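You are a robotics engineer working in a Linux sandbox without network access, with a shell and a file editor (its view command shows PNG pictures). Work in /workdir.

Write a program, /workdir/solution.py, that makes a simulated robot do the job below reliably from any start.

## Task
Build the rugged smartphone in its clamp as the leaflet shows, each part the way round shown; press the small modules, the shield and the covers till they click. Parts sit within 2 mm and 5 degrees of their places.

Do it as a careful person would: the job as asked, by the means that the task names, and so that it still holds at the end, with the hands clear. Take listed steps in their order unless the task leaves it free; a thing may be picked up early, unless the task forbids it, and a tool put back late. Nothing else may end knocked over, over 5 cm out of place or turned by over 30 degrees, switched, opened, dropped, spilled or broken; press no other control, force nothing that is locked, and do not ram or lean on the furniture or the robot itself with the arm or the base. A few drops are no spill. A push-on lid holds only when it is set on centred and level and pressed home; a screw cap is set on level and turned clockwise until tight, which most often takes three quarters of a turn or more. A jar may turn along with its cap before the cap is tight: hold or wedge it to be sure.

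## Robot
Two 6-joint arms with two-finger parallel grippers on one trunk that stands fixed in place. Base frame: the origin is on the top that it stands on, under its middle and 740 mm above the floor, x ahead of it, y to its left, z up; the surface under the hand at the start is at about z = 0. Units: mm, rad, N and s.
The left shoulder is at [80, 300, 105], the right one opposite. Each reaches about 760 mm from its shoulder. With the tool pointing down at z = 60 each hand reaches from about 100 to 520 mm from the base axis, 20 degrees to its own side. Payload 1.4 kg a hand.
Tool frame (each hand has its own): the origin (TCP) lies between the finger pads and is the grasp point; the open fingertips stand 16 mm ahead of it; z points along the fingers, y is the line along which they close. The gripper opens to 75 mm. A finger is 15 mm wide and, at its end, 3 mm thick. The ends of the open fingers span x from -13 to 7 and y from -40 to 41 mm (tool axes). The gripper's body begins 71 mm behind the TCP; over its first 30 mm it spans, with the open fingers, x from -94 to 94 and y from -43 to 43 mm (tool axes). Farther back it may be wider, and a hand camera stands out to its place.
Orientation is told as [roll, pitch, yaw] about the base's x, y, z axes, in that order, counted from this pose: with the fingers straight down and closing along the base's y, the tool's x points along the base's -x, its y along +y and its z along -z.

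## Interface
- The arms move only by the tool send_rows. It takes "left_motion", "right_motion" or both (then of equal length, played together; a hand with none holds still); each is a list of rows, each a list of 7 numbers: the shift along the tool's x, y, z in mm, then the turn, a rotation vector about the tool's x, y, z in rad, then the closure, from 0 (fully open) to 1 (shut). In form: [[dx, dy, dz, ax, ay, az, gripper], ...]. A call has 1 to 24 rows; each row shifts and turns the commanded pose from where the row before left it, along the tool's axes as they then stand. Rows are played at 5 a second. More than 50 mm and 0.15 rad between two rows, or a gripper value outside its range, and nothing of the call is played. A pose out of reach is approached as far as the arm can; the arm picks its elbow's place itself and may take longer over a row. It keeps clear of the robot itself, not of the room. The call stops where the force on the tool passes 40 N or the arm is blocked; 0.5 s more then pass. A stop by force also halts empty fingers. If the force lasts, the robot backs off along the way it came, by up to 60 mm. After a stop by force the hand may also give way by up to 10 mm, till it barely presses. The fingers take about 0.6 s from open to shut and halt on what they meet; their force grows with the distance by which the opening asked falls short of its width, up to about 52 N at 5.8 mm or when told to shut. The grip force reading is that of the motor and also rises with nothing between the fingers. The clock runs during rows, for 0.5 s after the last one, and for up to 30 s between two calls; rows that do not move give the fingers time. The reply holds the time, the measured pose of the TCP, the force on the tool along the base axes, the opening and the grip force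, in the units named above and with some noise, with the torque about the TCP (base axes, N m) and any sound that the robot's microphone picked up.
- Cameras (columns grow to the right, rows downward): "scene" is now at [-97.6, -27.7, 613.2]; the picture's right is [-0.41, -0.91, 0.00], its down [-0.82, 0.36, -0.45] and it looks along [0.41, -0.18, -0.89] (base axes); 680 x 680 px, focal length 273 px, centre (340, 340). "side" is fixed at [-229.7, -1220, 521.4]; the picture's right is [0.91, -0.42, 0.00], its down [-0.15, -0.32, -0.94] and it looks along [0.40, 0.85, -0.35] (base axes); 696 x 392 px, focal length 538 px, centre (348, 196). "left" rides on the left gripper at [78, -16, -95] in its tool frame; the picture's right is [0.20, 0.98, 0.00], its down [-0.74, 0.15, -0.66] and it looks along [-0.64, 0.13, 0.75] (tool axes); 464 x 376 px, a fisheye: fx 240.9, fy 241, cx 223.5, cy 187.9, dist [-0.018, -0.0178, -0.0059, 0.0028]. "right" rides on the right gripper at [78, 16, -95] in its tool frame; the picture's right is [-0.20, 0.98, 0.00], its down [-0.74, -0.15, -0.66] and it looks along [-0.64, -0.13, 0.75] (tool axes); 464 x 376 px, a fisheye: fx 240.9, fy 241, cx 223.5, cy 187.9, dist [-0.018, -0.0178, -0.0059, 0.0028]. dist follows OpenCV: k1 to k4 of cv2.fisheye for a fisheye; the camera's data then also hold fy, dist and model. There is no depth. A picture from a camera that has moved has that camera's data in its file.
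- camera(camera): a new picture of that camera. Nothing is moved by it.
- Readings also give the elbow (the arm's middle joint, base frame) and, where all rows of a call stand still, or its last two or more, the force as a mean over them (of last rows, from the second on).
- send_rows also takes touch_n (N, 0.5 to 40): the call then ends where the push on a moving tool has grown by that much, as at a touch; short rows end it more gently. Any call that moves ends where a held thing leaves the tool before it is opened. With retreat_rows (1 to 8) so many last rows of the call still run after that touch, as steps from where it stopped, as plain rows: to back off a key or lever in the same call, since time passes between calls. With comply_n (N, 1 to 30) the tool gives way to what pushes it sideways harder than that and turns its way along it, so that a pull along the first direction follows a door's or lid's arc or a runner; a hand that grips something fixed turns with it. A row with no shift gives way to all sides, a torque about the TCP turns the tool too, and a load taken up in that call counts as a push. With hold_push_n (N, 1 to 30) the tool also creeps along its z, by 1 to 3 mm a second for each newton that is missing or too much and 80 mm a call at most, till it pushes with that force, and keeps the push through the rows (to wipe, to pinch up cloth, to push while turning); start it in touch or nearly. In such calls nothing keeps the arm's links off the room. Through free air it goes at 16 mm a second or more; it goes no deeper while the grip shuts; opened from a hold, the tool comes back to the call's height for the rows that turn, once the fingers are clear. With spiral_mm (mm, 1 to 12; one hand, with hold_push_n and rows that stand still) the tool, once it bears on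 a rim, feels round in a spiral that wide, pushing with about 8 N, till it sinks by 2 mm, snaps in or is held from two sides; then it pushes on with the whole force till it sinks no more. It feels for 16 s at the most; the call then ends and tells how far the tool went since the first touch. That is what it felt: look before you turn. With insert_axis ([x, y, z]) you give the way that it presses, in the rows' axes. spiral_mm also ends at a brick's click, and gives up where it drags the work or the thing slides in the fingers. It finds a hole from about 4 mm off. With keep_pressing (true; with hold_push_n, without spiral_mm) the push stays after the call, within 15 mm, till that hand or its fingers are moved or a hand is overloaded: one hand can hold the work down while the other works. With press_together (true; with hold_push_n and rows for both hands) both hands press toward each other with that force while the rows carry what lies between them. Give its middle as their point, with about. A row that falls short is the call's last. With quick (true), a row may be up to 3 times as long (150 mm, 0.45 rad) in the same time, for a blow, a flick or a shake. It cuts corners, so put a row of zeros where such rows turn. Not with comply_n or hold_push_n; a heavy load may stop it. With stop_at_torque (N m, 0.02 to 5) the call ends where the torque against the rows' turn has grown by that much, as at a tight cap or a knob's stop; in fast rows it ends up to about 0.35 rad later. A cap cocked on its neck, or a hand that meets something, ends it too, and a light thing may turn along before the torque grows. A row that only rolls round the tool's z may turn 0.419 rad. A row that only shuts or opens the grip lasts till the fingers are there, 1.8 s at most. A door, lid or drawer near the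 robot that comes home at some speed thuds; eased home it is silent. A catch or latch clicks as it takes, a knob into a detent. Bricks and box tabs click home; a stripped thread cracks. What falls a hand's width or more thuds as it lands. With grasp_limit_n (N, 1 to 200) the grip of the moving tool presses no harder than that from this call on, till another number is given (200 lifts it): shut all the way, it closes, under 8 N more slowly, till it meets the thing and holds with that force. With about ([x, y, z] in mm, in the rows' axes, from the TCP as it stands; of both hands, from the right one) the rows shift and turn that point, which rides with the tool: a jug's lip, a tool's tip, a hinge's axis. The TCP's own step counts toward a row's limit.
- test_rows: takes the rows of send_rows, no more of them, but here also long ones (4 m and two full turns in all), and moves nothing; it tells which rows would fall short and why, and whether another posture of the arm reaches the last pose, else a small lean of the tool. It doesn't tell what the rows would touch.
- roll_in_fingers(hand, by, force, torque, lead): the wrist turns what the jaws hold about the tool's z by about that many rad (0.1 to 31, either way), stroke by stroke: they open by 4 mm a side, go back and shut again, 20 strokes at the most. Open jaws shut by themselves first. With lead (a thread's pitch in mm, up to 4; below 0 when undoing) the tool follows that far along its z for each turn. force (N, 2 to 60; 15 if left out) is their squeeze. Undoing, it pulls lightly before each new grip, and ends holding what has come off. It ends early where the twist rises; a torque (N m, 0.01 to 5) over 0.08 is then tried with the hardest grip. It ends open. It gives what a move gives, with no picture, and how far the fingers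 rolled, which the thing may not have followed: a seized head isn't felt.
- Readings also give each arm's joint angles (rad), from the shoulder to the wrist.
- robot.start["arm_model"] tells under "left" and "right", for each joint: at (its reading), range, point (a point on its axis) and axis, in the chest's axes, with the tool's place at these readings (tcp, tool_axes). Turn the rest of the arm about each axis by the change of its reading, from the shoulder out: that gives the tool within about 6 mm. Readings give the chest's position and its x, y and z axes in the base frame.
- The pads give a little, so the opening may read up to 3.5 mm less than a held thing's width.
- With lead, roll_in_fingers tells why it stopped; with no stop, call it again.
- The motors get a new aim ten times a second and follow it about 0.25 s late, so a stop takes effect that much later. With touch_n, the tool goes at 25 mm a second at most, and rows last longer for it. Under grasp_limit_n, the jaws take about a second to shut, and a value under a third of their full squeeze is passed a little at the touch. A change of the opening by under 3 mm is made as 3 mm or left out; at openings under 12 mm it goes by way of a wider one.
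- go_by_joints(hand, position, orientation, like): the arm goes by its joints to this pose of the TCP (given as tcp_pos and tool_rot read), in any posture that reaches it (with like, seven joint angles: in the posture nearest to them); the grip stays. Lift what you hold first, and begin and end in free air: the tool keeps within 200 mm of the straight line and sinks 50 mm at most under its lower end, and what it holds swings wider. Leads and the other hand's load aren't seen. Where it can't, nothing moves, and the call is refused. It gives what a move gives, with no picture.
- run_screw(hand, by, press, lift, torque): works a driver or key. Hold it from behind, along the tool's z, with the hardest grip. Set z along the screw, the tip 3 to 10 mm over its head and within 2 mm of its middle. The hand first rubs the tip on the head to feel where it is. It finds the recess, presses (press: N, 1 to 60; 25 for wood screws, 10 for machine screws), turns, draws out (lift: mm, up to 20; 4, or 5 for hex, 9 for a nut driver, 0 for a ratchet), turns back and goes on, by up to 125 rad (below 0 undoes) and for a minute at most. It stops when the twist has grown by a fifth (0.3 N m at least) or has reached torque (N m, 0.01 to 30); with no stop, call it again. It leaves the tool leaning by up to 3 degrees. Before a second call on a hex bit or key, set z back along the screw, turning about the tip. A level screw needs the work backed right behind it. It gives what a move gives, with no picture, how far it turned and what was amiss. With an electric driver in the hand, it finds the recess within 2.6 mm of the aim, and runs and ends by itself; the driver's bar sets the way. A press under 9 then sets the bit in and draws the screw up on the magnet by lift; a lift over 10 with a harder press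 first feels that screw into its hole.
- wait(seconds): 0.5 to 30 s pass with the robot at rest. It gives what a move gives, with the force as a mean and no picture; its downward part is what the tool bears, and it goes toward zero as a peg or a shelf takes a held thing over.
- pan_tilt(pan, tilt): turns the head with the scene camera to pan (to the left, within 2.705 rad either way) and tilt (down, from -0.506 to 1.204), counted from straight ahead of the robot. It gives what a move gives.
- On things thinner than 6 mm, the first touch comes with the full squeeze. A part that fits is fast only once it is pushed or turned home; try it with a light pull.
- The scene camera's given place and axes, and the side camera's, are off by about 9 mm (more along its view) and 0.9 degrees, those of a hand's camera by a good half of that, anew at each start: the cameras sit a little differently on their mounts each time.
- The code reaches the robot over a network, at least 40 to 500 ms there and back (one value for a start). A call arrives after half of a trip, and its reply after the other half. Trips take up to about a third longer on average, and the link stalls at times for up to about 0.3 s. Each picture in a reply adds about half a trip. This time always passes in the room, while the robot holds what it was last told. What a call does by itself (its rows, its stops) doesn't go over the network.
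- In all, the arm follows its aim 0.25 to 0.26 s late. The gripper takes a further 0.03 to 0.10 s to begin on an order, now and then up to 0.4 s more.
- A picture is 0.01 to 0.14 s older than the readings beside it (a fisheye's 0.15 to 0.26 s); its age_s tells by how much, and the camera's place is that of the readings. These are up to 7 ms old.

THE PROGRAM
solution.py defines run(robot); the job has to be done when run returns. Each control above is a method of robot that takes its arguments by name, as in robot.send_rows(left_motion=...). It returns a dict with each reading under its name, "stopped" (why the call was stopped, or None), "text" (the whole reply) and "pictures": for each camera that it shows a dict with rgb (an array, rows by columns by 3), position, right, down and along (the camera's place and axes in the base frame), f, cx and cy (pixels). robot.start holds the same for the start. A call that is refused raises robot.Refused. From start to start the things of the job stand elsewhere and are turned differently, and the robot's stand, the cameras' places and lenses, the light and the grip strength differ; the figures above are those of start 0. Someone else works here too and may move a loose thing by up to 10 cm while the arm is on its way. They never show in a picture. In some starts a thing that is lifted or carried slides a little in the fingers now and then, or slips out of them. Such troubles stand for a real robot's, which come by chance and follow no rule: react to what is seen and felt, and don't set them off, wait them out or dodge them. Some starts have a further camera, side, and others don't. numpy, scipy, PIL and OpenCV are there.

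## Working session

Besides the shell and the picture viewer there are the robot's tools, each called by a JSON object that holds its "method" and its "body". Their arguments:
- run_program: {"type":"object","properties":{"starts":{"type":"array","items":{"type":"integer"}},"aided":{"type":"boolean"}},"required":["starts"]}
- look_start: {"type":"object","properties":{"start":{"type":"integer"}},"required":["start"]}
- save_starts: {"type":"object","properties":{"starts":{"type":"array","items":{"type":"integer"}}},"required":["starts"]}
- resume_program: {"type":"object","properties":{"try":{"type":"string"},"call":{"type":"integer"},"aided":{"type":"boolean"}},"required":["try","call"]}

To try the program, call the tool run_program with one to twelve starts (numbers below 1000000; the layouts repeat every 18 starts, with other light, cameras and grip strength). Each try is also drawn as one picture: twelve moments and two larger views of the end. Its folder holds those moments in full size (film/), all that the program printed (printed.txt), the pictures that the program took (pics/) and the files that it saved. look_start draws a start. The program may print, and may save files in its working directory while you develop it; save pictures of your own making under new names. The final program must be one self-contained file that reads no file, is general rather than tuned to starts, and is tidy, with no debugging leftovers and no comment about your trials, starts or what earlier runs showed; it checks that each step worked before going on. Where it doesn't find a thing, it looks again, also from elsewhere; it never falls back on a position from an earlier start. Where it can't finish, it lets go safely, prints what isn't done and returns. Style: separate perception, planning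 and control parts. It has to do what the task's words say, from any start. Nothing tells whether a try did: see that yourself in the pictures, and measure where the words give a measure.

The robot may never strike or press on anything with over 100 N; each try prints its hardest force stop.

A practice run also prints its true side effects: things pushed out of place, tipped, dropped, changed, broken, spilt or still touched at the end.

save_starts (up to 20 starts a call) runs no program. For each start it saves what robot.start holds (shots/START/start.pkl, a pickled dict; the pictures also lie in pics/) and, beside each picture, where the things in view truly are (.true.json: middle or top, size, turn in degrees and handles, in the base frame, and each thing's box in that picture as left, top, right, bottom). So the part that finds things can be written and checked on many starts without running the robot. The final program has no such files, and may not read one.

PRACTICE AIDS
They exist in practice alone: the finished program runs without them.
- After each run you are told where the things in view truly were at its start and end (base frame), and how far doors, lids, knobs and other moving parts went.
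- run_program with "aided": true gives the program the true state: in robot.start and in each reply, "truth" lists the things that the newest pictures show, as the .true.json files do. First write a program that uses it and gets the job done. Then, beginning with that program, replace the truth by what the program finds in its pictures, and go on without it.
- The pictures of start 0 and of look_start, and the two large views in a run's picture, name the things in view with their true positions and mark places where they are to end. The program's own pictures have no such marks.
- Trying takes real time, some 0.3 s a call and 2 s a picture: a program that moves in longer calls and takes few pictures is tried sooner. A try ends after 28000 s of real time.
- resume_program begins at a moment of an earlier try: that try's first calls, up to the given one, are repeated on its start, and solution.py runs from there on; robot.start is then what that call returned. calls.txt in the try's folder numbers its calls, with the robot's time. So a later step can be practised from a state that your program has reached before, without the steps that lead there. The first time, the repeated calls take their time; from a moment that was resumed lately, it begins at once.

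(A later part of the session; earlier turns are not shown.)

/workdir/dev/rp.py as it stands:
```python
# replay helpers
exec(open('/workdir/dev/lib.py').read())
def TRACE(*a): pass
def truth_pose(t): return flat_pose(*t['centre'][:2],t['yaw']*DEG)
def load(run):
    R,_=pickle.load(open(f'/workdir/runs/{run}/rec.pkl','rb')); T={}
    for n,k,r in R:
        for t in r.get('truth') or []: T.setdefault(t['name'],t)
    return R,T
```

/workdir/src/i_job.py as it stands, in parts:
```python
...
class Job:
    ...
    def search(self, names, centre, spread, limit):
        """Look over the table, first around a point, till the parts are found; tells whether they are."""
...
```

```bash
cd /workdir && cat src/g_*.py dev/hooks.py dev/mk.sh dev/sm.sh dev/lg.sh dev/ed.py
```

```text
# ======================================================================================
# Planning: what is in the way, how to take a part, and how to get there
# ======================================================================================

TIP = np.array([1.5, 0.0, 16.0])
TIP_HALF_WIDTH = 5.0
TRAVEL_HEIGHT = 62.0
PICK_PLAY = 6.0
TILTS = (0.0, -0.12, -0.24, -0.36, -0.48, -0.62, 0.15, 0.3, 0.45)
FINGER_POINTS = np.array([section[corner] + across * (section[corner + 1] - section[corner])
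                          for section in [FINGER[i] + share * (FINGER[i + 1] - FINGER[i])
                                          for i, shares in ((0, (0, 0.2, 0.45, 0.7)), (1, (0, 0.3, 0.6, 1))) for share in shares]
                          for corner in (0, 2) for across in (0, 0.5, 1)]
                         + [(x, y, TIP[2]) for x in (-3.5, 1.5, 6.5) for y in (0, 2.6)])
BODY_POINTS = np.array([(-52, 0, -108), (0, 0, -108), (58, 0, -105), (-44, 0, -145)])
BODY_CORNERS = np.array([(x, y, -71) for x in (-94, 20) for y in (-43, 0, 43)])


def tip_of(tool):
    return moved(tool, TIP)


def tool_at(tip, yaw, tilt=0.0):
    """The tool with its fingertips at a point; a tilt below zero lowers the camera's side."""
    return pose(tip, rotation((0, 0, yaw)) @ rotation((0, tilt, 0)) @ DOWN) @ pose(-TIP)


def parked(hand):
    side = 1 if hand == "left" else -1
    return tool_at((266, side * 441, 120), side * 0.6)


class Hold:
    """One way of holding a part: tool is the tool's pose in the part's frame."""

    def __init__(self, hand, grip, quarter, tilt):
        self.hand, self.tilt, self.side = hand, tilt, (hand, grip[0], quarter)
        _, x, y, self.width, self.height = grip
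        self.tool = tool_at((x, y, self.height + TIP_HALF_WIDTH * abs(np.sin(tilt))), quarter * np.pi / 2, tilt)

    def centred(self, in_tool):
        """A part's pose in the tool's frame, once the shutting fingers have squared and centred it."""
        middle = moved(in_tool, tip_of(self.tool))
        turn = np.cross(in_tool[:3, :3] @ self.tool[:3, 1], (0, 1, 0))
        return shifted(screw(turn, middle, 1.0) @ in_tool, (0, -middle[1], 0))


def holds_of(grips):
    return [Hold(hand, grip, quarter, tilt) for hand in HANDS for grip in grips
            for quarter in ((1, 3) if grip[0] == "x" else (0, 2)) for tilt in TILTS]


class Room:
    """Everything that a hand has to keep clear of while the other is parked, as boxes with margins."""

    def __init__(self, world, hand, without=None):
        self.world, self.hand, self.chain = world, hand, world.chains[hand]
        boxes = [(pose((0, 0, 400)), (22, 22, 400), 12), (pose(), (45, 45, 25), 4)]
        if world.leaflet is not None:
            phone, sheet = world.where("phone"), world.leaflet @ pose(axes=rotation((0, LEAFLET_LEAN, 0)))
            boxes += [(sheet @ pose((90, 0, LEAFLET_HEIGHT / 2 - 20)), (90, LEAFLET_WIDTH / 2 + 3, LEAFLET_HEIGHT / 2 + 20), 7),
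                      (world.leaflet @ pose((96, 0, 0)), (96, LEAFLET_WIDTH / 2, 5), 4),
                      (phone, (123, 43.5, 7), 1.5), (phone @ pose((114, 0, 0)), (10, 9, 23), 2)]
            boxes += [(phone @ pose((side * 89, 0, 0)), (7, 27, 18), 0.5) for side in (1, -1)]
            boxes += [(phone @ pose((side * 80.75, 0, 0)), (1.5, 39, 22), 0) for side in (1, -1)]
            boxes += [(phone @ pose((0, side * 37.55, 0)), (82, 1.5, 22), 0) for side in (1, -1)]
        for name in world.things():
            if name in PARTS and name != without and world.holder[name] not in HANDS:
                place = world.where(name)
                boxes += [(place @ pose((points.min(0) + points.max(0)) / 2), np.ptp(points, axis=0) / 2, 0 if world.holder[name] else 2)
                          for points, _, _ in SOLIDS[name] if np.ptp(points[:, 2]) > 0.5]
        for arm, chain in world.chains.items():
            foot = pose(chain.points[0] * (1, 1, 0))
            boxes += [(foot, (38, 100, 8), 4), (foot, (36, 36, 145), 3)]
            if arm != hand:
                tool, joints, _ = chain.forward(chain.solve(parked(arm)))
                boxes += [(pose(centre), (42, 42, 42), 15)
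                          for centre in np.vstack([self._arm_points(joints, 1), moved(tool, BODY_POINTS), tool[:3, 3]])]
        self.frames = np.array([inverse(box[0])[:3] for box in boxes])
        self.halves, self.margins = np.array([box[1] for box in boxes]), np.array([box[2] for box in boxes])

    @staticmethod
    def _arm_points(joints, first):
        return np.array([joints[i] + share * (joints[i + 1] - joints[i]) for i in range(first, 3) for share in (0.33, 0.67, 1)]
                        + [joints[4]])

    def distance(self, points, radii=0.0):
        """How far balls are from the nearest box, beyond its margin."""
        outside = np.abs(self.frames[:, :, :3] @ points.T + self.frames[:, :, 3:]) - self.halves[:, :, None]
        distance = np.linalg.norm(np.maximum(outside, 0), axis=1) + np.minimum(outside.max(1), 0)
        return (distance - self.margins[:, None] - radii).min(0)

    def around_fingers(self, tool, gap):
        finger = FINGER_POINTS + (0, gap / 2, 0)
        return self.distance(moved(tool, np.vstack([finger, finger * (1, -1, 1)]))).min()

    def around_arm(self, tool, margin=0.04):
        """The room around the gripper's body and the arm; below zero also if the pose is out of reach."""
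        angles = self.world.angles_for(self.hand, tool)
        if self.chain.margin(angles) < margin:
            return -50.0
        joints = self.chain.forward(angles)[1]
        balls = np.vstack([moved(tool, BODY_POINTS), self._arm_points(joints, 2)[1:]])
        upper_arm = joints[1] + np.linspace(0, 0.6, 4)[:, None] * (joints[2] - joints[1])
        own = np.linalg.norm(balls[:4, None] - upper_arm, axis=2).min() - 80
        return min(self.distance(balls, 42).min(), self.distance(moved(tool, BODY_CORNERS), 5).min(), own, balls[:, 2].min() - 50)

    def eased(self, tool, margin=0.06):
        """The pose, leaning about the fingertips as far as the wrist needs."""
        for _ in range(8):
            angles = self.world.angles_for(self.hand, tool)
            excess = 0.15 if angles is None else angles[3] - self.chain.limits[3, 1] + margin
            if excess <= 0:
                break
            tip = tip_of(tool)
            tool = screw(unit(np.cross(tip - self.chain.points[0], UP)), tip, min(excess + 0.005, 0.3)) @ tool
        return tool

    def _leg(self, start, end):
        """Poses along a straight line between two poses, kept off the arm's own foot."""
        foot = self.chain.points[0] * (1, 1, 0)
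        tips, facing = [tip_of(start) - foot, tip_of(end) - foot], []
        for tip, tool in zip(tips, (start, end)):
            local = rotation((0, 0, -np.arctan2(tip[1], tip[0]))) @ tool[:3, :3] @ DOWN
            yaw = np.arctan2(local[1, 0] - local[0, 1], local[0, 0] + local[1, 1])
            facing.append(np.r_[yaw, rotation_vector(local @ rotation((0, 0, -yaw)))])
        radii = [np.hypot(*tip[:2]) for tip in tips]
        count = int(max(np.linalg.norm(tips[1] - tips[0]) / 35, np.abs(facing[1] - facing[0]).max() / 0.14)) + 1
        poses = []
        for share in np.arange(1, count + 1) / count:
            tip, turn = tips[0] + share * (tips[1] - tips[0]), facing[0] + share * (facing[1] - facing[0])
            least = min(radii[0] + 900 * share, radii[1] + 900 * (1 - share), 240, max(radii))
            tip[:2] *= max(1, least / np.hypot(*tip[:2]))
            axes = rotation((0, 0, np.arctan2(tip[1], tip[0]))) @ rotation(turn[1:]) @ rotation((0, 0, turn[0])) @ DOWN
            poses.append(self.eased(pose(tip + foot, axes) @ pose(-TIP), 0.06 if share < 1 else 0.02))
        return poses

    def route(self, start, end, gap):
        """Poses from one pose to another: up, across by the way with the most room, and down."""
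        high = [self.eased(shifted(tool, UP * max(TRAVEL_HEIGHT - tip_of(tool)[2], 0))) for tool in (start, end)]
        foot, best = self.chain.points[0] * (1, 1, 0), None
        stops = [None] + [tool_at(foot + (radius * np.cos(heading), radius * np.sin(heading), TRAVEL_HEIGHT + 15), heading)
                          for radius in (270, 210, 330) for heading in (0, -0.5, 0.5, -0.9, 0.9)]
        for stop in stops:
            poses = self._leg(*high) if stop is None else self._leg(high[0], stop) + self._leg(stop, high[1])
            room = min(min(self.around_arm(tool, 0.0), self.around_fingers(tool, gap)) for tool in poses)
            if best is None or room > best[0] + 1:
                best = room, poses
            if room > 0:
                break
        rise = [self.eased(shifted(start, UP * lift), 0.02) for lift in (12, 25) if lift < tip_of(high[0])[2] - tip_of(start)[2]]
        return rise + high[:1] + best[1] + [end]

    def cost(self, tool, gap, slack=0.0):
        """How awkward it is to work at a pose; infinite if it can't be done."""
        arm = self.around_arm(tool, 0.07 - 0.015 * slack)
        fingers = self.around_fingers(tool, gap) if arm > -2 * slack else -np.inf
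        if fingers < -slack or self.around_arm(self.eased(shifted(tool, UP * (TRAVEL_HEIGHT - tip_of(tool)[2])))) < -2 * slack:
            return np.inf
        angles, tilt = self.world.angles_for(self.hand, tool), np.arccos(min(-tool[2, 2], 1.0))
        return (3 * tilt ** 2 + 0.3 * tilt + 2 * max(0.15 - self.chain.margin(angles), 0) + 0.25 * max(2.5 - fingers, 0)
                + 0.02 * max(10 - arm, 0) + 2.5 * max(1.1 - self.chain.bend(angles), 0) ** 2)


class Move:
    """A hold, and where the part goes with it: a place in the phone's frame, or a spot on the table."""

    def __init__(self, part, hold, place=None, spot=None):
        self.part, self.hold, self.place, self.spot = part, hold, place, spot


class Planner:
    """Chooses holds, spots on the table and points of view."""

    def __init__(self, world):
        self.world, self.setbacks, self.views = world, collections.Counter(), []
        self.cells = grid(330, 840, 30, 0).reshape(-1, 3) + (330, 0, 0)
        reach = np.min([np.hypot(*(self.cells - chain.points[0])[:, :2].T) for chain in world.chains.values()], 0)
        self.cells = self.cells[(reach > 70) & (reach < 600)]

    def _rooms(self, part):
        return {hand: Room(self.world, hand, part.name) for hand in HANDS}

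    def _takings(self, part, rooms, holds):
        """The costs of the holds with which a part can be taken from where it lies."""
        lying, play = levelled(self.world.where(part.name)), 2 if self.world.holder[part.name] else PICK_PLAY
        for slack in (0.0, 1.5):
            costs = {hold: rooms[hold.hand].cost(lying @ hold.tool, hold.width + play, slack) for hold in holds}
            costs = {hold: cost + 0.4 * self.setbacks[part.name, hold.side] for hold, cost in costs.items() if cost < np.inf}
            if costs:
                break
        return costs

    def _seatings(self, part, rooms, holds):
        """For each hold with which a part can go into the phone, the cost and the place."""
        phone, found = self.world.where("phone"), {}
        for slack in (0.0, 1.0):
            for hold, place in itertools.product(holds, part.places):
                cost = 1.5 * rooms[hold.hand].cost(phone @ place @ hold.tool, hold.width, slack)
                if cost < found.get(hold, (np.inf,))[0]:
                    found[hold] = cost, place
            if found:
                break
        return {hold: (cost + 0.4 * self.setbacks[part.name, hold.side], place) for hold, (cost, place) in found.items()}

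    @staticmethod
    def _best_few(costs):
        best = {}
        for hold in sorted(costs, key=costs.get):
            best.setdefault(hold.side, hold)
        return {hold: costs[hold] for hold in list(best.values())[:4]}

    def _detour(self, part, rooms, takings, seatings):
        """The cost of the best way by a free spot on the table, the hold that takes the part there, and the spot."""
        takings, seatings = self._best_few(takings), self._best_few(seatings)
        spots = grid(170, 480, 30, 0).reshape(-1, 3) + (290, 0, 0)
        spots = spots[rooms["left"].distance(spots + 4 * UP) > part.radius + 14]
        effort = sum(np.linalg.norm(spots - self.world.where(name)[:3, 3], axis=1) for name in (part.name, "phone")) / 1500
        for hand in {next(iter(holds)).hand for holds in (takings, seatings) if holds}:
            effort += np.maximum(np.abs(np.hypot(*(spots - self.world.chains[hand].points[0])[:, :2].T) - 290) - 50, 0) / 200
        best = np.inf, None, None
        for rank, index in enumerate(np.argsort(effort)[:60]):
            for yaw in np.arange(12) * np.pi / 6:
                spot = flat_pose(*spots[index, :2], yaw)
                there, hold = min(((cost + rooms[hold.hand].cost(spot @ hold.tool, hold.width + 2 * PICK_PLAY), hold)
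                                   for hold, cost in takings.items()), key=lambda item: item[0])
                if there < best[0]:
                    there += min((cost + rooms[each.hand].cost(spot @ each.tool, each.width + 2 * PICK_PLAY)
                                  for each, cost in seatings.items()), default=0)
                    best = min(best, (there, hold, spot), key=lambda item: item[0])
            if best[0] < min(takings.values()) + min(seatings.values(), default=0) + 0.2 + 0.05 * rank:
                break
        return best

    def next_move(self, part):
        """The next move toward a part's place; None if there is none."""
        rooms, holds = self._rooms(part), holds_of(part.grips)
        takings, seatings = self._takings(part, rooms, holds), self._seatings(part, rooms, holds)
        if not takings:
            return self._clearing(part)
        direct = {hold: takings[hold] + seatings[hold][0] for hold in takings if hold in seatings}
        hold, seating_costs = min(direct, key=direct.get, default=None), {hold: cost for hold, (cost, _) in seatings.items()}
        toll = 0.7 * (1 + self.setbacks[part.name, "detour"])
        if seatings and direct.get(hold, np.inf) > min(takings.values()) + min(seating_costs.values()) + toll:
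            cost, carrying, spot = self._detour(part, rooms, takings, seating_costs)
            NOTE("detour", cost, direct.get(hold))
            if cost + toll < direct.get(hold, np.inf):
                return Move(part, carrying, spot=spot)
        NOTE("direct", direct.get(hold))
        return hold and Move(part, hold, place=seatings[hold][1])

    def _clearing(self, part):
        """A move that takes a neighbour out of the way of a part."""
        world = self.world
        gaps = {other: apart(world.where(other.name), world.where(part.name))[0] - other.radius - part.radius
                for other in PARTS.values() if other is not part and other.name in world.things() and not world.holder[other.name]}
        for other in sorted(gaps, key=gaps.get):
            rooms = self._rooms(other)
            takings = self._takings(other, rooms, holds_of(other.grips)) if gaps[other] < 25 else None
            _, hold, spot = self._detour(other, rooms, takings, {}) if takings else (0, None, None)
            if hold:
                return Move(other, hold, spot=spot)
        return None

    def spot_for(self, part, hold):
        """A free spot for a part that is in the hand; None if there is none."""
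        rooms = self._rooms(part)
        seatings = {each: cost for each, (cost, _) in self._seatings(part, rooms, holds_of(part.grips)).items()}
        return self._detour(part, rooms, {hold: 0.0}, seatings)[2]

    def pressing(self, part, working):
        """The hold with which shut fingertips press on a part's top; None if there is none."""
        _, x, y, _, _ = part.grips[0]
        rooms, lying = self._rooms(part), levelled(self.world.where(part.name))
        costs = {hold: rooms[hold.hand].cost(lying @ hold.tool, 0, 0.5) + 0.5 * (hold.hand != working)
                 + 0.1 * apart(lying @ hold.tool, self.world.where(hold.hand))[1] + 0.3 * self.setbacks[part.name, "press", hold.side]
                 for hold in holds_of([(axis, x, y, 0, part.size[2]) for axis in "xy"])}
        hold = min(costs, key=costs.get)
        return hold if costs[hold] < np.inf else None

    def phone_views(self, hand):
        """Poses from which a hand's camera sees the phone from several sides."""
        phone, foot = self.world.where("phone")[:3, 3] * (1, 1, 0), self.world.chains[hand].points[0] * (1, 1, 0)
        for turn, ahead, height, tilt in ((0, 20, 105, 0), (0.9, 6, 75, 0), (-0.9, 6, 75, 0), (0, 0, 60, -0.3)):
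            yaw = np.arctan2(*(phone - foot)[1::-1]) + turn
            span = phone + ahead * np.array([np.cos(yaw), np.sin(yaw), 0]) - foot
            yield tool_at(foot + unit(span) * min(np.linalg.norm(span), 480) + height * UP, yaw, tilt)

    def prepare_views(self, lenses, scenery):
        """Work out which cells of the table the cameras show from the poses that the hands can take."""
        for hand in HANDS:
            room, mount, lens = Room(self.world, hand), self.world.values[hand, "mount"], lenses[hand]
            foot, fingers = room.chain.points[0] * (1, 1, 0), (Shape(finger_solids(0)), inverse(mount))
            for radius, heading, turn in itertools.product((190, 280, 370, 440), np.arange(-100, 101, 25) * DEG, (0, -1.1, 1.1, -1.9, 1.9)):
                tool = room.eased(tool_at(foot + (radius * np.cos(heading), radius * np.sin(heading), 110), heading + turn))
                if min(room.around_arm(tool), room.around_fingers(tool, 0)) > 8:
                    camera = inverse(tool @ mount)
                    cells = moved(camera, self.cells)
                    shown = lens.inside(lens.project(cells), 30) & (np.linalg.norm(cells, axis=1) < 350)
                    shown &= ~hidden([fingers] + [(shape, camera @ place) for shape, place in scenery], cells)
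                    self.views.append((hand, tool, shown))

    def search_views(self, centre, spread, working):
        """Hands and poses that show the table around a point; each place comes up again from elsewhere."""
        interest, views = np.exp(-np.hypot(*(self.cells - centre)[:, :2].T) / spread) + 0.002, list(self.views)
        while views:
            tips = {hand: tip_of(self.world.where(hand)) for hand in HANDS}
            worth = [interest[shown].sum() * (1 if hand == working else 0.5) / (600 + np.linalg.norm(tip_of(tool) - tips[hand]))
                     for hand, tool, shown in views]
            working, tool, shown = views.pop(int(np.argmax(worth)))
            interest[shown] *= 0.08
            yield working, tool


import pickle, time, traceback
np.set_printoptions(precision=2,suppress=True,linewidth=200)
CAP=1400; LOGF=open('log.txt','w'); REC=[]; VIEWS=[]; JOB=[]
def _f(a):
    if isinstance(a,(float,np.floating)): return '%.2f'%a
    if isinstance(a,(list,tuple)): return '('+' '.join(_f(x) for x in a)+')'
    return re.sub(r'\s+',' ',str(a)).replace('[ ','[').replace(' ]',']')
def LOG(*a): print(*[x if isinstance(x,str) else _f(x) for x in a],file=LOGF,flush=True)
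def TRUE(name):
    t=JOB[0].robot.truth.get(name) if JOB else None
    return '' if not t else 'TRUE %s yaw %s tilt %s z %s'%(t['centre'][:2],t['yaw'],t['tilt'],t.get('foot_top_z'))
def NOTE(*a):
    if a[0]=='look': a=a+('#%d'%(len(REC)-1),)
    if a[0] in('misfit','found','lost'): a=a+(TRUE(a[1]),)
    LOG(*a)
def TRACE(name,fit,good): LOG('    fit %-20s sup %.2f n %d sur %.1f %s'%(name,fit.support,fit.count,fit.surprise,'' if good else 'REJECTED'))
def CALL(hand,rows,options):
    r=hand.reply; h=hand.name
    LOG('  %s t%.1f n%d'%(h[0],r['t'],len(rows)),np.sum(rows,0)[:3],*[k for k in options if k in('spiral_mm','touch_n')],'tip',tip_of(hand.tool()),'F',r[h+'_contact_force'],'gap',r[h+'_finger_gap'],'STOP '+r['stopped'].split('): ')[-1][:60] if r['stopped'] else '','HEARD %s'%r['heard'] if r.get('heard') else '','REACH' if 'out of reach' in r['text'] else '')
class Rec:
    Refused=None
    def __init__(s,robot): s.r=robot; s.start=robot.start; s.Refused=robot.Refused; s.truth={}; s.note(robot.start); REC.append(('start',{},robot.start))
    def note(s,r):
        for t in r.get('truth') or []: s.truth[t['name']]=t
    def __getattr__(s,n):
        def f(**k):
            if len(REC)>CAP: raise RuntimeError('call cap')
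            r=getattr(s.r,n)(**k); s.note(r); REC.append((n,k,r))
            if n!='send_rows' and r.get('heard'): LOG('HEARD',n,r['heard'])
            return r
        return f
_init,_look,_run=Job.__init__,Sight.look,run
def init(s,r): JOB.append(s); _init(s,r)
def look(s,h,focus=None,anew=False):
    i=len(REC); r=_look(s,h,focus,anew); w=s.world
    VIEWS.append((i,h,str(focus),dict(w.gaps),{n:w.expect(s.picture,n) for n in w.things()+[h]},{n:w.where(n) for n in w.things()+[h]})); return r
Job.__init__,Sight.look=init,look
def run(robot):
    t=time.process_time()
    try: _run(Rec(robot))
    except Exception: LOG(traceback.format_exc()); print(traceback.format_exc()[-700:])
    finally:
        pickle.dump((REC,VIEWS),open('rec.pkl','wb')); print('calls',len(REC),'pics',len(VIEWS),'cpu %.0f'%(time.process_time()-t))
#!/bin/bash
cd /workdir; for f in src/[a-y]_*.py; do cat $f; echo; echo; done | cat - dev/hooks.py "$@" > solution.py; python -m py_compile solution.py
#!/bin/bash
# sm.sh run [from-part]: condensed events
grep -E "^(PART|MOVE|SETBACK|misfit|grip|touch|lost|detour|inspect|ease|press)|HEARD|STOP|spiral|touch_n|Traceback" runs/$1/log.txt | sed -E 's/^  ([lr]) t([0-9.]+) n[0-9]+ \[[^]]*\] ?([a-z_]*) tip [^F]*F (\([^)]*\)) gap [0-9.]+/   \1 \2 \3 \4/; s/misfit [a-z ]+/mf /; s/grip [a-z ]+/grip /; s/inspect [a-z ]+/insp /; s/ +$//; s/\.0([],  ])/\1/g' | awk -v p="PART ${2:-}" 'index($0,p)==1{f=1} f' | cut -c1-${W:-110}
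#!/bin/bash
# lg.sh run partname-prefix [from-pattern]
awk -v p="PART $2" 'index($0,p)==1{f=1;print;next} /^PART /{f=0} f' runs/$1/log.txt | awk -v q="${3:-PART}" '$0~q{g=1} g' | sed -E "s/\[?'stops so far[^']*'\]?//; s/ +/ /g; s/\[ /[/g; s/ \]/]/g" | cut -c1-${W:-170}
def sub(f,a,b,n=1):
    s=open(f).read(); assert s.count(a)>=1,(f,a); assert n!=1 or s.count(a)==1,(f,a,s.count(a)); open(f,'w').write(s.replace(a,b))
def between(f,a,b,new):
    s=open(f).read(); i=s.index(a); j=s.index(b,i); open(f,'w').write(s[:i]+new+s[j:])
A,B,C,D,E,F,G,H,I=['/workdir/src/'+n+'.py' for n in 'a_geometry b_shapes c_vision d_world e_find f_sight g_plan h_hand i_job'.split()]
```

```bash
cd /workdir && cat dev/x1.py; ls runs | tail; ls runs/017*; head -c 5000 runs/017*/printed.txt; cat dev/txt.py; cat dev/vw.py; cat dev/t7.py
```

```text
def run(robot):
    rb=Rec(robot); job=Job(rb); w=job.world; hand=job.hands['left']; rng=np.random.default_rng(0)
    def st(tag):
        r=hand.reply; d=to_twist(inverse(hand.command)@w.postures['left'].tool)
        print('%-9s t%.1f'%(tag,r['t']),np.array(r['left_tcp_pos']),'F',r['left_contact_force'],'meas-cmd',d[:3].round(1),(d[3:]*1000).round(),r['stopped'] or '')
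    def gbj():
        r=hand.reply
        try: hand.reply=rb.go_by_joints(hand='left',position=r['left_tcp_pos'],orientation=r['left_tool_rot'],like=r['left_joint angles'])
        except rb.Refused as e: print('REFUSED',e); return
        hand.command=read_pose(r,'left'); w.read('left',hand.reply)
    hand.closure=1.0
    for k,P in enumerate([(330,420),(420,400)]):
        hand.follow([tool_at((*P,60),0.3)]*2); st('arrive')
        hand.follow([tool_at((*P,12),0.3)]); 
        hand.send([STILL]*2,hold_push_n=12,spiral_mm=2.5); st('spiral')
        gbj(); st('gbj')
        if k==0: print(hand.reply['text'][:60].replace('\n','/'),[l for l in hand.reply['text'].split('\n') if not l.startswith(('left_','right_','t:','chest','head'))])
        hand.shift(UP*25); st('up')
        for Q in [(330,120),(200,560),(330,120)]:
            hand.follow([tool_at((*Q,150),0.0)]*2); st('far')
    out=[]
    for gap in (75,40,10):
        hand.follow([tool_at((300,300,100),0.0)]); hand.set_gap(gap); gbj()
        for i in range(110):
            rad,hd=rng.uniform(85,190),rng.uniform(-1.6,1.6); T=tool_at((80+rad*np.cos(hd),300+rad*np.sin(hd),rng.choice([4,30,62])),hd+rng.uniform(-2.3,2.3),rng.choice([0,0,0,-.24,.3]))
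            ch=w.chains['left']
            if ch.margin(ch.solve(T))<0.02: continue
            M=shifted(T,np.array([np.cos(hd),np.sin(hd),0])*(260-rad)); rows=[to_twist(inverse(hand.command)@M),to_twist(inverse(M)@T)]
            try: r=rb.test_rows(left_motion=[[*map(float,x),hand.closure] for x in rows]); out.append((gap,T,M,r['text']))
            except rb.Refused as e: print(e); break
    pickle.dump(out,open('tr.pkl','wb')); print(len(out),out[0][3][:300],'|',out[1][3][:300])
014_start28
014_start29
014_start32
015_start0
015_start3
016_start11
016_start16
016_start3
016_start9
017_start16
calls.txt
film
film.png
log.txt
pics
printed.txt
solution.py
tr.pkl
arrive    t1.8 [334.3 421.9  78.4] F [4.1, 2.4, 0.3] meas-cmd [-0.3  0.2  1. ] [-1.  3. -0.] 
spiral    t21.6 [335.1 422.3  14.6] F [0.5, 0.3, 8.9] meas-cmd [-0.5  0.3 16.6] [-1.  4. 10.] 
gbj       t22.7 [334.8 422.6  15.8] F [1.9, -0.2, 0.6] meas-cmd [ 0.2  0.4 -1.2] [-0.  0. -3.] 
t: 22.7/left_tcp_pos: [334.8, 422.6, 15.8]/left_tool_rot: [0 []
up        t23.8 [334.1 421.7  38.1] F [1.1, -0.3, -0.7] meas-cmd [ 1.1 -0.3  1.5] [-0.  8. -2.] 
far       t26.5 [330.8 118.6 167.7] F [-1.6, 1.2, -0.9] meas-cmd [ 1.9 -0.6  2. ] [ 10. -10.   0.] 
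far       t29.8 [201.7 561.2 169.6] F [-0.9, -1.9, -0.6] meas-cmd [ 0.6 -0.3 -0.2] [-4. -3. -3.] 
far       t32.9 [328.9 130.3 169.6] F [-1.0, 1.9, -0.3] meas-cmd [0. 0. 0.] [0. 0. 0.] 
arrive    t35.4 [422.9 400.7  80.8] F [-3.9, -0.6, -1.6] meas-cmd [ 1.1 -0.1 -0.3] [-6. -5. -2.] 
spiral    t55.5 [425.7 400.2  14.6] F [0.9, 0.6, 10.7] meas-cmd [-0.4 -1.4 17.8] [-2. -4.  7.] 
gbj       t56.6 [425.2 400.4  15.9] F [-0.3, -1.3, -0.2] meas-cmd [ 0.4  0.3 -1.3] [-0.  0. -2.] 
up        t57.7 [424.1 400.3  35.9] F [-0.3, 0.6, -1.8] meas-cmd [1.6 0.6 3.7] [-0.  9. -2.] 
far       t60.3 [333.6 124.3 167. ] F [0.7, -0.6, -0.5] meas-cmd [0. 0. 0.] [0. 0. 0.] 
far       t63.6 [201.1 561.2 172.5] F [-0.8, -2.3, -2.4] meas-cmd [ 1.2 -0.3 -3.1] [-10.   1.  -3.] 
far       t66.7 [328.2 128.9 167.5] F [-4.3, 2.8, -2.0] meas-cmd [0. 0. 0.] [0. 0. 0.] 
321 every row is in reach | left hand would fall short: row 2 (row 2: the arm would meet the robot's body; short by 26.0 mm and 0.0 rad; no clear posture reaches the last pose from here)
import pickle,sys,re
R,V=pickle.load(open(f'/workdir/runs/{sys.argv[1]}/rec.pkl','rb'))
for i in map(int,sys.argv[2:]):
    n,k,r=R[i]; print(i,n,{a:b for a,b in k.items() if 'motion' not in a},'|',' / '.join(l for l in r['text'].split('\n') if not re.match(r'(chest|head|truth|\S*(torque|elbow|grip_force))',l))[:700])
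# vw.py run half idx idx ... : crops about the fingertips with the model drawn over
exec(open('/workdir/dev/lib.py').read())
R,V=pickle.load(open(f'/workdir/runs/{sys.argv[1]}/rec.pkl','rb')); half=int(sys.argv[2]); want=[int(a) for a in sys.argv[3:]]; ims=[]
for idx,h,tag,gaps,E,Wd in V:
    if idx not in want: continue
    p=Picture(R[idx][2]['pictures'][h],h); B=[(Shape(finger_solids(gaps[h]),True) if n in HANDS else SHAPES[n],E[n][0]) for n in E if n in SHAPES or n==h]
    c=p.project(moved(E[h][0],TIP)).astype(int); S=max(1,160//half); o=overlay(p,B,(c[0]-half,c[1]-half,c[0]+half,c[1]+half),S,1.6)[:2]; o=[a.copy() for a in o]; cv2.putText(o[0],f'{idx} {tag}',(3,14),0,0.5,(0,255,255)); ims+=o
save(tile(ims,4))
exec(open('/workdir/dev/rp.py').read()); import json
def NOTE(*a): pass
def world_of(s):
    st=pickle.load(open(f'/workdir/shots/{s}/start.pkl','rb')); T={}
    for f in glob.glob(f'/workdir/shots/{s}/pics/*.true.json'):
        for t in json.load(open(f))['things']: T[t['name']]=t
    if glob.glob(f'/workdir/runs/014_start{s+18}'): T=load(f'014_start{s+18}')[1]
    w=World(st); L=T['leaflet']; w.leaflet=flat_pose(*L['centre'][:2],(L['yaw']+90)*DEG)@pose((-96,0,0)); sp=Picture(st['pictures']['scene']); P=find_phone(sp,sp.pose)[1]
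    w.set('phone',shifted(P,(w.leaflet-find_leaflet([(sp,sp.pose)],P))[:3,3]),on_table(12,0.04))
    for n,t in T.items():
        if n in PARTS: w.set(n,truth_pose(t),on_table(1,.01))
    return w,T
if __name__=='__main__':
  for s in map(int,sys.argv[1:]) if sys.argv[1:] else range(18):
    w,T=world_of(s); pl=Planner(w); o=''; t0=time.time()
    for n,p in PARTS.items():
        x=''
        for k in range(4):
            if n not in T: x='?'; break
            m=pl.next_move(p)
            if not m: x+='NONE'; break
            if m.spot is None: x+='%s%d'%(m.hold.hand[0],round(m.hold.tilt*10)); break
            x+=m.hold.hand[0]+('>' if m.part is p else '!'); w.set(m.part.name,m.spot,on_table(1,.01)); pl.setbacks[n,'detour']+=1
        o+='%-6s'%x; w.set(n,p.places[0],on_table(1,.01),'phone')
    print('%2d'%s,w.where('phone')[:2,3].round(),o,'%.0fs'%(time.time()-t0))
```

```bash
cd /workdir && cp -r src dev/src_v2 && python - <<'E'
import pickle,collections,re
o=pickle.load(open('/workdir/runs/017_start16/tr.pkl','rb'))
print(collections.Counter(re.sub(r'[0-9.]+ (mm|rad)',r'N \1',x[3]) for x in o).most_common())
E
cat runs/016_start{3,9,11,16}/log.txt | grep -E "^  [lr] t" | python -c "
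import sys,re,numpy as np
Z=[]
for l in sys.stdin:
    m=re.search(r'tip \[([^]]*)\] F \(([^)]*)\)',l); t=list(map(float,m[1].split())); f=list(map(float,m[2].split())); Z.append(t+f)
Z=np.array(Z); a=Z[Z[:,2]>28]; print(len(a),np.percentile(a[:,5],[0.5,5,50,95,99,99.8]),np.percentile(np.hypot(a[:,3],a[:,4]),[50,95,99,99.8]))
"
```

```text
[('every row is in reach', 239), ("left hand would fall short: row 2 (row 2: the arm would meet the robot's body; short by N mm and N rad; no clear posture reaches the last pose from here)", 14), ("left hand would fall short: row 1, 2 (row 1: the arm would meet the robot's body; short by N mm and N rad; no clear posture reaches the last pose from here)", 5), ('left hand would fall short: row 1, 2 (row 1: joint 6 at its end (1 is at the shoulder); short by N mm and N rad; no clear posture reaches the last pose from here)', 3), ('left hand would fall short: row 1, 2 (row 1: joint 6 at its end (1 is at the shoulder); short by N mm and N rad; another posture of the arm reaches the last pose)', 3), ("left hand would fall short: row 2 (row 2: the arm would meet the robot's body; short by N mm and N rad; no clear posture reaches the last pose from here; it does with the tool turned by [-0.262, 0.035, 0.0] rad about the base axes)", 3), ("left hand would fall short: row 2 (row 2: the arm would meet the robot's body; short by N mm and N rad; no clear posture reaches the last pose from here; it does with the tool turned by [-0.227, 0.14, 0.0] rad about the base axes)", 2), ("left hand would fall short: row 2 (row 2: the arm would meet the robot's body; short by N mm and N rad; no clear posture reaches the last pose from here; it does with the tool turned by [-0.244, -0.07, 0.0] rad about the base axes)", 2), ("left hand would fall short: row 2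 (row 2: the arm would meet the robot's body; short by N mm and N rad; no clear posture reaches the last pose from here; it does with the tool turned by [-0.506, 0.035, -0.122] rad about the base axes)", 2), ("left hand would fall short: row 1 (row 1: the arm would meet the robot's body; short by N mm and N rad; another posture of the arm reaches the last pose)", 2), ("left hand would fall short: row 2 (row 2: the arm would meet the robot's body; short by N mm and N rad; no clear posture reaches the last pose from here; it does with the tool turned by [-0.157, 0.209, 0.0] rad about the base axes)", 2), ("left hand would fall short: row 2 (row 2: the arm would meet the robot's body; short by N mm and N rad; no clear posture reaches the last pose from here; it does with the tool turned by [0.244, 0.07, 0.052] rad about the base axes)", 1), ("left hand would fall short: row 2 (row 2: the arm would meet the robot's body; short by N mm and N rad; no clear posture reaches the last pose from here; it does with the tool turned by [-0.506, 0.07, -0.122] rad about the base axes)", 1), ("left hand would fall short: row 2 (row 2: the arm would meet the robot's body; short by N mm and N rad; no clear posture reaches the last pose from here; it does with the tool turned by [-0.227, -0.471, 0.0] rad about the base axes)", 1), ("left hand would fall short: row 2 (row 2: the arm would meet the robot's body; short by N mm and N rad; no clear posture reaches the last pose from here; it does with the tool turned by [-0.262, 0.07, 0.0] rad about the base axes)", 1), ("left hand would fall short: row 1, 2 (row 1: the arm would meet the robot's body; short by N mm and N rad; no clear posture reaches the last pose from here; it does with the tool turned by [0.332, 0.384, -0.087] rad about the base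 axes)", 1), ("left hand would fall short: row 2 (row 2: the arm would meet the robot's body; short by N mm and N rad; no clear posture reaches the last pose from here; it does with the tool turned by [0.122, 0.209, 0.07] rad about the base axes)", 1), ("left hand would fall short: row 2 (row 2: the arm would meet the robot's body; short by N mm and N rad; no clear posture reaches the last pose from here; it does with the tool turned by [-0.244, -0.105, 0.0] rad about the base axes)", 1), ("left hand would fall short: row 2 (row 2: the arm would meet the robot's body; short by N mm and N rad; no clear posture reaches the last pose from here; it does with the tool turned by [-0.209, -0.157, 0.0] rad about the base axes)", 1), ('left hand would fall short: row 1, 2 (row 1: joint 6 at its end (1 is at the shoulder); short by N mm and N rad; no clear posture reaches the last pose from here; it does with the tool turned by [0.244, -0.017, 0.07] rad about the base axes)', 1), ("left hand would fall short: row 2 (row 2: the arm would meet the robot's body; short by N mm and N rad; no clear posture reaches the last pose from here; it does with the tool turned by [-0.244, 0.105, 0.0] rad about the base axes)", 1), ("left hand would fall short: row 2 (row 2: the arm would meet the robot's body; short by N mm and N rad; no clear posture reaches the last pose from here; it does with the tool turned by [0.192, 0.175, -0.07] rad about the base axes)", 1), ("left hand would fall short: row 2 (row 2: the arm would meet the robot's body; short by N mm and N rad; no clear posture reaches the last pose from here; it does with the tool turned by [-0.506, -0.122, 0.0] rad about the base axes)", 1), ("left hand would fall short: row 2 (row 2: the arm would meet the robot's body; short by N mm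 and N rad; no clear posture reaches the last pose from here; it does with the tool turned by [0.0, 0.262, -0.052] rad about the base axes)", 1), ("left hand would fall short: row 2 (row 2: the arm would meet the robot's body; short by N mm and N rad; no clear posture reaches the last pose from here; it does with the tool turned by [-0.209, -0.14, 0.052] rad about the base axes)", 1), ('left hand would fall short: row 1, 2 (row 1: joint 6 at its end (1 is at the shoulder); short by N mm and N rad; no clear posture reaches the last pose from here; it does with the tool turned by [0.419, 0.332, 0.0] rad about the base axes)', 1), ("left hand would fall short: row 2 (row 2: the arm would meet the robot's body; short by N mm and N rad; no clear posture reaches the last pose from here; it does with the tool turned by [-0.279, 0.436, 0.087] rad about the base axes)", 1), ("left hand would fall short: row 2 (row 2: the arm would meet the robot's body; short by N mm and N rad; no clear posture reaches the last pose from here; it does with the tool turned by [-0.227, 0.122, 0.052] rad about the base axes)", 1), ("left hand would fall short: row 2 (row 2: the arm would meet the robot's body; short by N mm and N rad; no clear posture reaches the last pose from here; it does with the tool turned by [-0.367, 0.384, 0.0] rad about the base axes)", 1), ("left hand would fall short: row 2 (row 2: the arm would meet the robot's body; short by N mm and N rad; no clear posture reaches the last pose from here; it does with the tool turned by [-0.332, 0.401, 0.0] rad about the base axes)", 1), ("left hand would fall short: row 2 (row 2: the arm would meet the robot's body; short by N mm and N rad; no clear posture reaches the last pose from here; it does with the tool turned by [-0.192, -0.175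, 0.0] rad about the base axes)", 1), ("left hand would fall short: row 2 (row 2: the arm would meet the robot's body; short by N mm and N rad; no clear posture reaches the last pose from here; it does with the tool turned by [-0.244, 0.052, -0.07] rad about the base axes)", 1), ("left hand would fall short: row 2 (row 2: the arm would meet the robot's body; short by N mm and N rad; no clear posture reaches the last pose from here; it does with the tool turned by [-0.192, -0.192, 0.0] rad about the base axes)", 1), ("left hand would fall short: row 2 (row 2: the arm would meet the robot's body; short by N mm and N rad; no clear posture reaches the last pose from here; it does with the tool turned by [-0.279, 0.454, 0.0] rad about the base axes)", 1), ("left hand would fall short: row 2 (row 2: the arm would meet the robot's body; short by N mm and N rad; no clear posture reaches the last pose from here; it does with the tool turned by [0.105, 0.244, 0.0] rad about the base axes)", 1), ("left hand would fall short: row 2 (row 2: the arm would meet the robot's body; short by N mm and N rad; no clear posture reaches the last pose from here; it does with the tool turned by [-0.175, 0.175, -0.07] rad about the base axes)", 1), ("left hand would fall short: row 2 (row 2: the arm would meet the robot's body; short by N mm and N rad; no clear posture reaches the last pose from here; it does with the tool turned by [0.087, 0.506, -0.087] rad about the base axes)", 1), ("left hand would fall short: row 2 (row 2: the arm would meet the robot's body; short by N mm and N rad; no clear posture reaches the last pose from here; it does with the tool turned by [-0.454, 0.244, -0.122] rad about the base axes)", 1), ("left hand would fall short: row 2 (row 2: the arm would meet the robot's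 body; short by N mm and N rad; no clear posture reaches the last pose from here; it does with the tool turned by [-0.506, 0.122, 0.0] rad about the base axes)", 1), ("left hand would fall short: row 1, 2 (row 1: the arm would meet the robot's body; short by N mm and N rad; no clear posture reaches the last pose from here; it does with the tool turned by [0.262, 0.0, 0.0] rad about the base axes)", 1), ('left hand would fall short: row 2 (row 2: joint 6 at its end (1 is at the shoulder); short by N mm and N rad; no clear posture reaches the last pose from here; it does with the tool turned by [-0.105, 0.244, 0.0] rad about the base axes)', 1), ("left hand would fall short: row 2 (row 2: the arm would meet the robot's body; short by N mm and N rad; no clear posture reaches the last pose from here; it does with the tool turned by [-0.506, 0.105, 0.0] rad about the base axes)", 1), ("left hand would fall short: row 2 (row 2: the arm would meet the robot's body; short by N mm and N rad; no clear posture reaches the last pose from here; it does with the tool turned by [0.244, 0.07, 0.07] rad about the base axes)", 1), ("left hand would fall short: row 2 (row 2: the arm would meet the robot's body; short by N mm and N rad; no clear posture reaches the last pose from here; it does with the tool turned by [0.087, 0.244, -0.07] rad about the base axes)", 1), ("left hand would fall short: row 2 (row 2: the arm would meet the robot's body; short by N mm and N rad; no clear posture reaches the last pose from here; it does with the tool turned by [-0.175, -0.175, -0.07] rad about the base axes)", 1), ("left hand would fall short: row 2 (row 2: the arm would meet the robot's body; short by N mm and N rad; no clear posture reaches the last pose from here; it does with the tool turned by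 [-0.524, 0.017, 0.0] rad about the base axes)", 1), ("left hand would fall short: row 2 (row 2: the arm would meet the robot's body; short by N mm and N rad; no clear posture reaches the last pose from here; it does with the tool turned by [0.506, 0.14, 0.0] rad about the base axes)", 1), ("left hand would fall short: row 2 (row 2: the arm would meet the robot's body; short by N mm and N rad; no clear posture reaches the last pose from here; it does with the tool turned by [-0.192, 0.175, -0.052] rad about the base axes)", 1), ("left hand would fall short: row 2 (row 2: the arm would meet the robot's body; short by N mm and N rad; no clear posture reaches the last pose from here; it does with the tool turned by [-0.07, 0.524, 0.0] rad about the base axes)", 1), ("left hand would fall short: row 2 (row 2: the arm would meet the robot's body; short by N mm and N rad; no clear posture reaches the last pose from here; it does with the tool turned by [-0.017, 0.244, 0.07] rad about the base axes)", 1), ("left hand would fall short: row 2 (row 2: the arm would meet the robot's body; short by N mm and N rad; no clear posture reaches the last pose from here; it does with the tool turned by [-0.227, 0.122, 0.0] rad about the base axes)", 1), ("left hand would fall short: row 1, 2 (row 1: the arm would meet the robot's body; short by N mm and N rad; no clear posture reaches the last pose from here; it does with the tool turned by [-0.192, 0.192, 0.0] rad about the base axes)", 1), ("left hand would fall short: row 2 (row 2: the arm would meet the robot's body; short by N mm and N rad; no clear posture reaches the last pose from here; it does with the tool turned by [-0.035, 0.262, 0.0] rad about the base axes)", 1), ("left hand would fall short: row 2 (row 2: the arm would meet the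 robot's body; short by N mm and N rad; no clear posture reaches the last pose from here; it does with the tool turned by [-0.157, 0.209, -0.052] rad about the base axes)", 1), ("left hand would fall short: row 2 (row 2: the arm would meet the robot's body; short by N mm and N rad; no clear posture reaches the last pose from here; it does with the tool turned by [-0.227, 0.471, 0.0] rad about the base axes)", 1)]
525 [-2.976  -1.88    0.      1.5     2.5     3.3904] [1.60312195 6.77906071 8.19514068 8.93193893]
```

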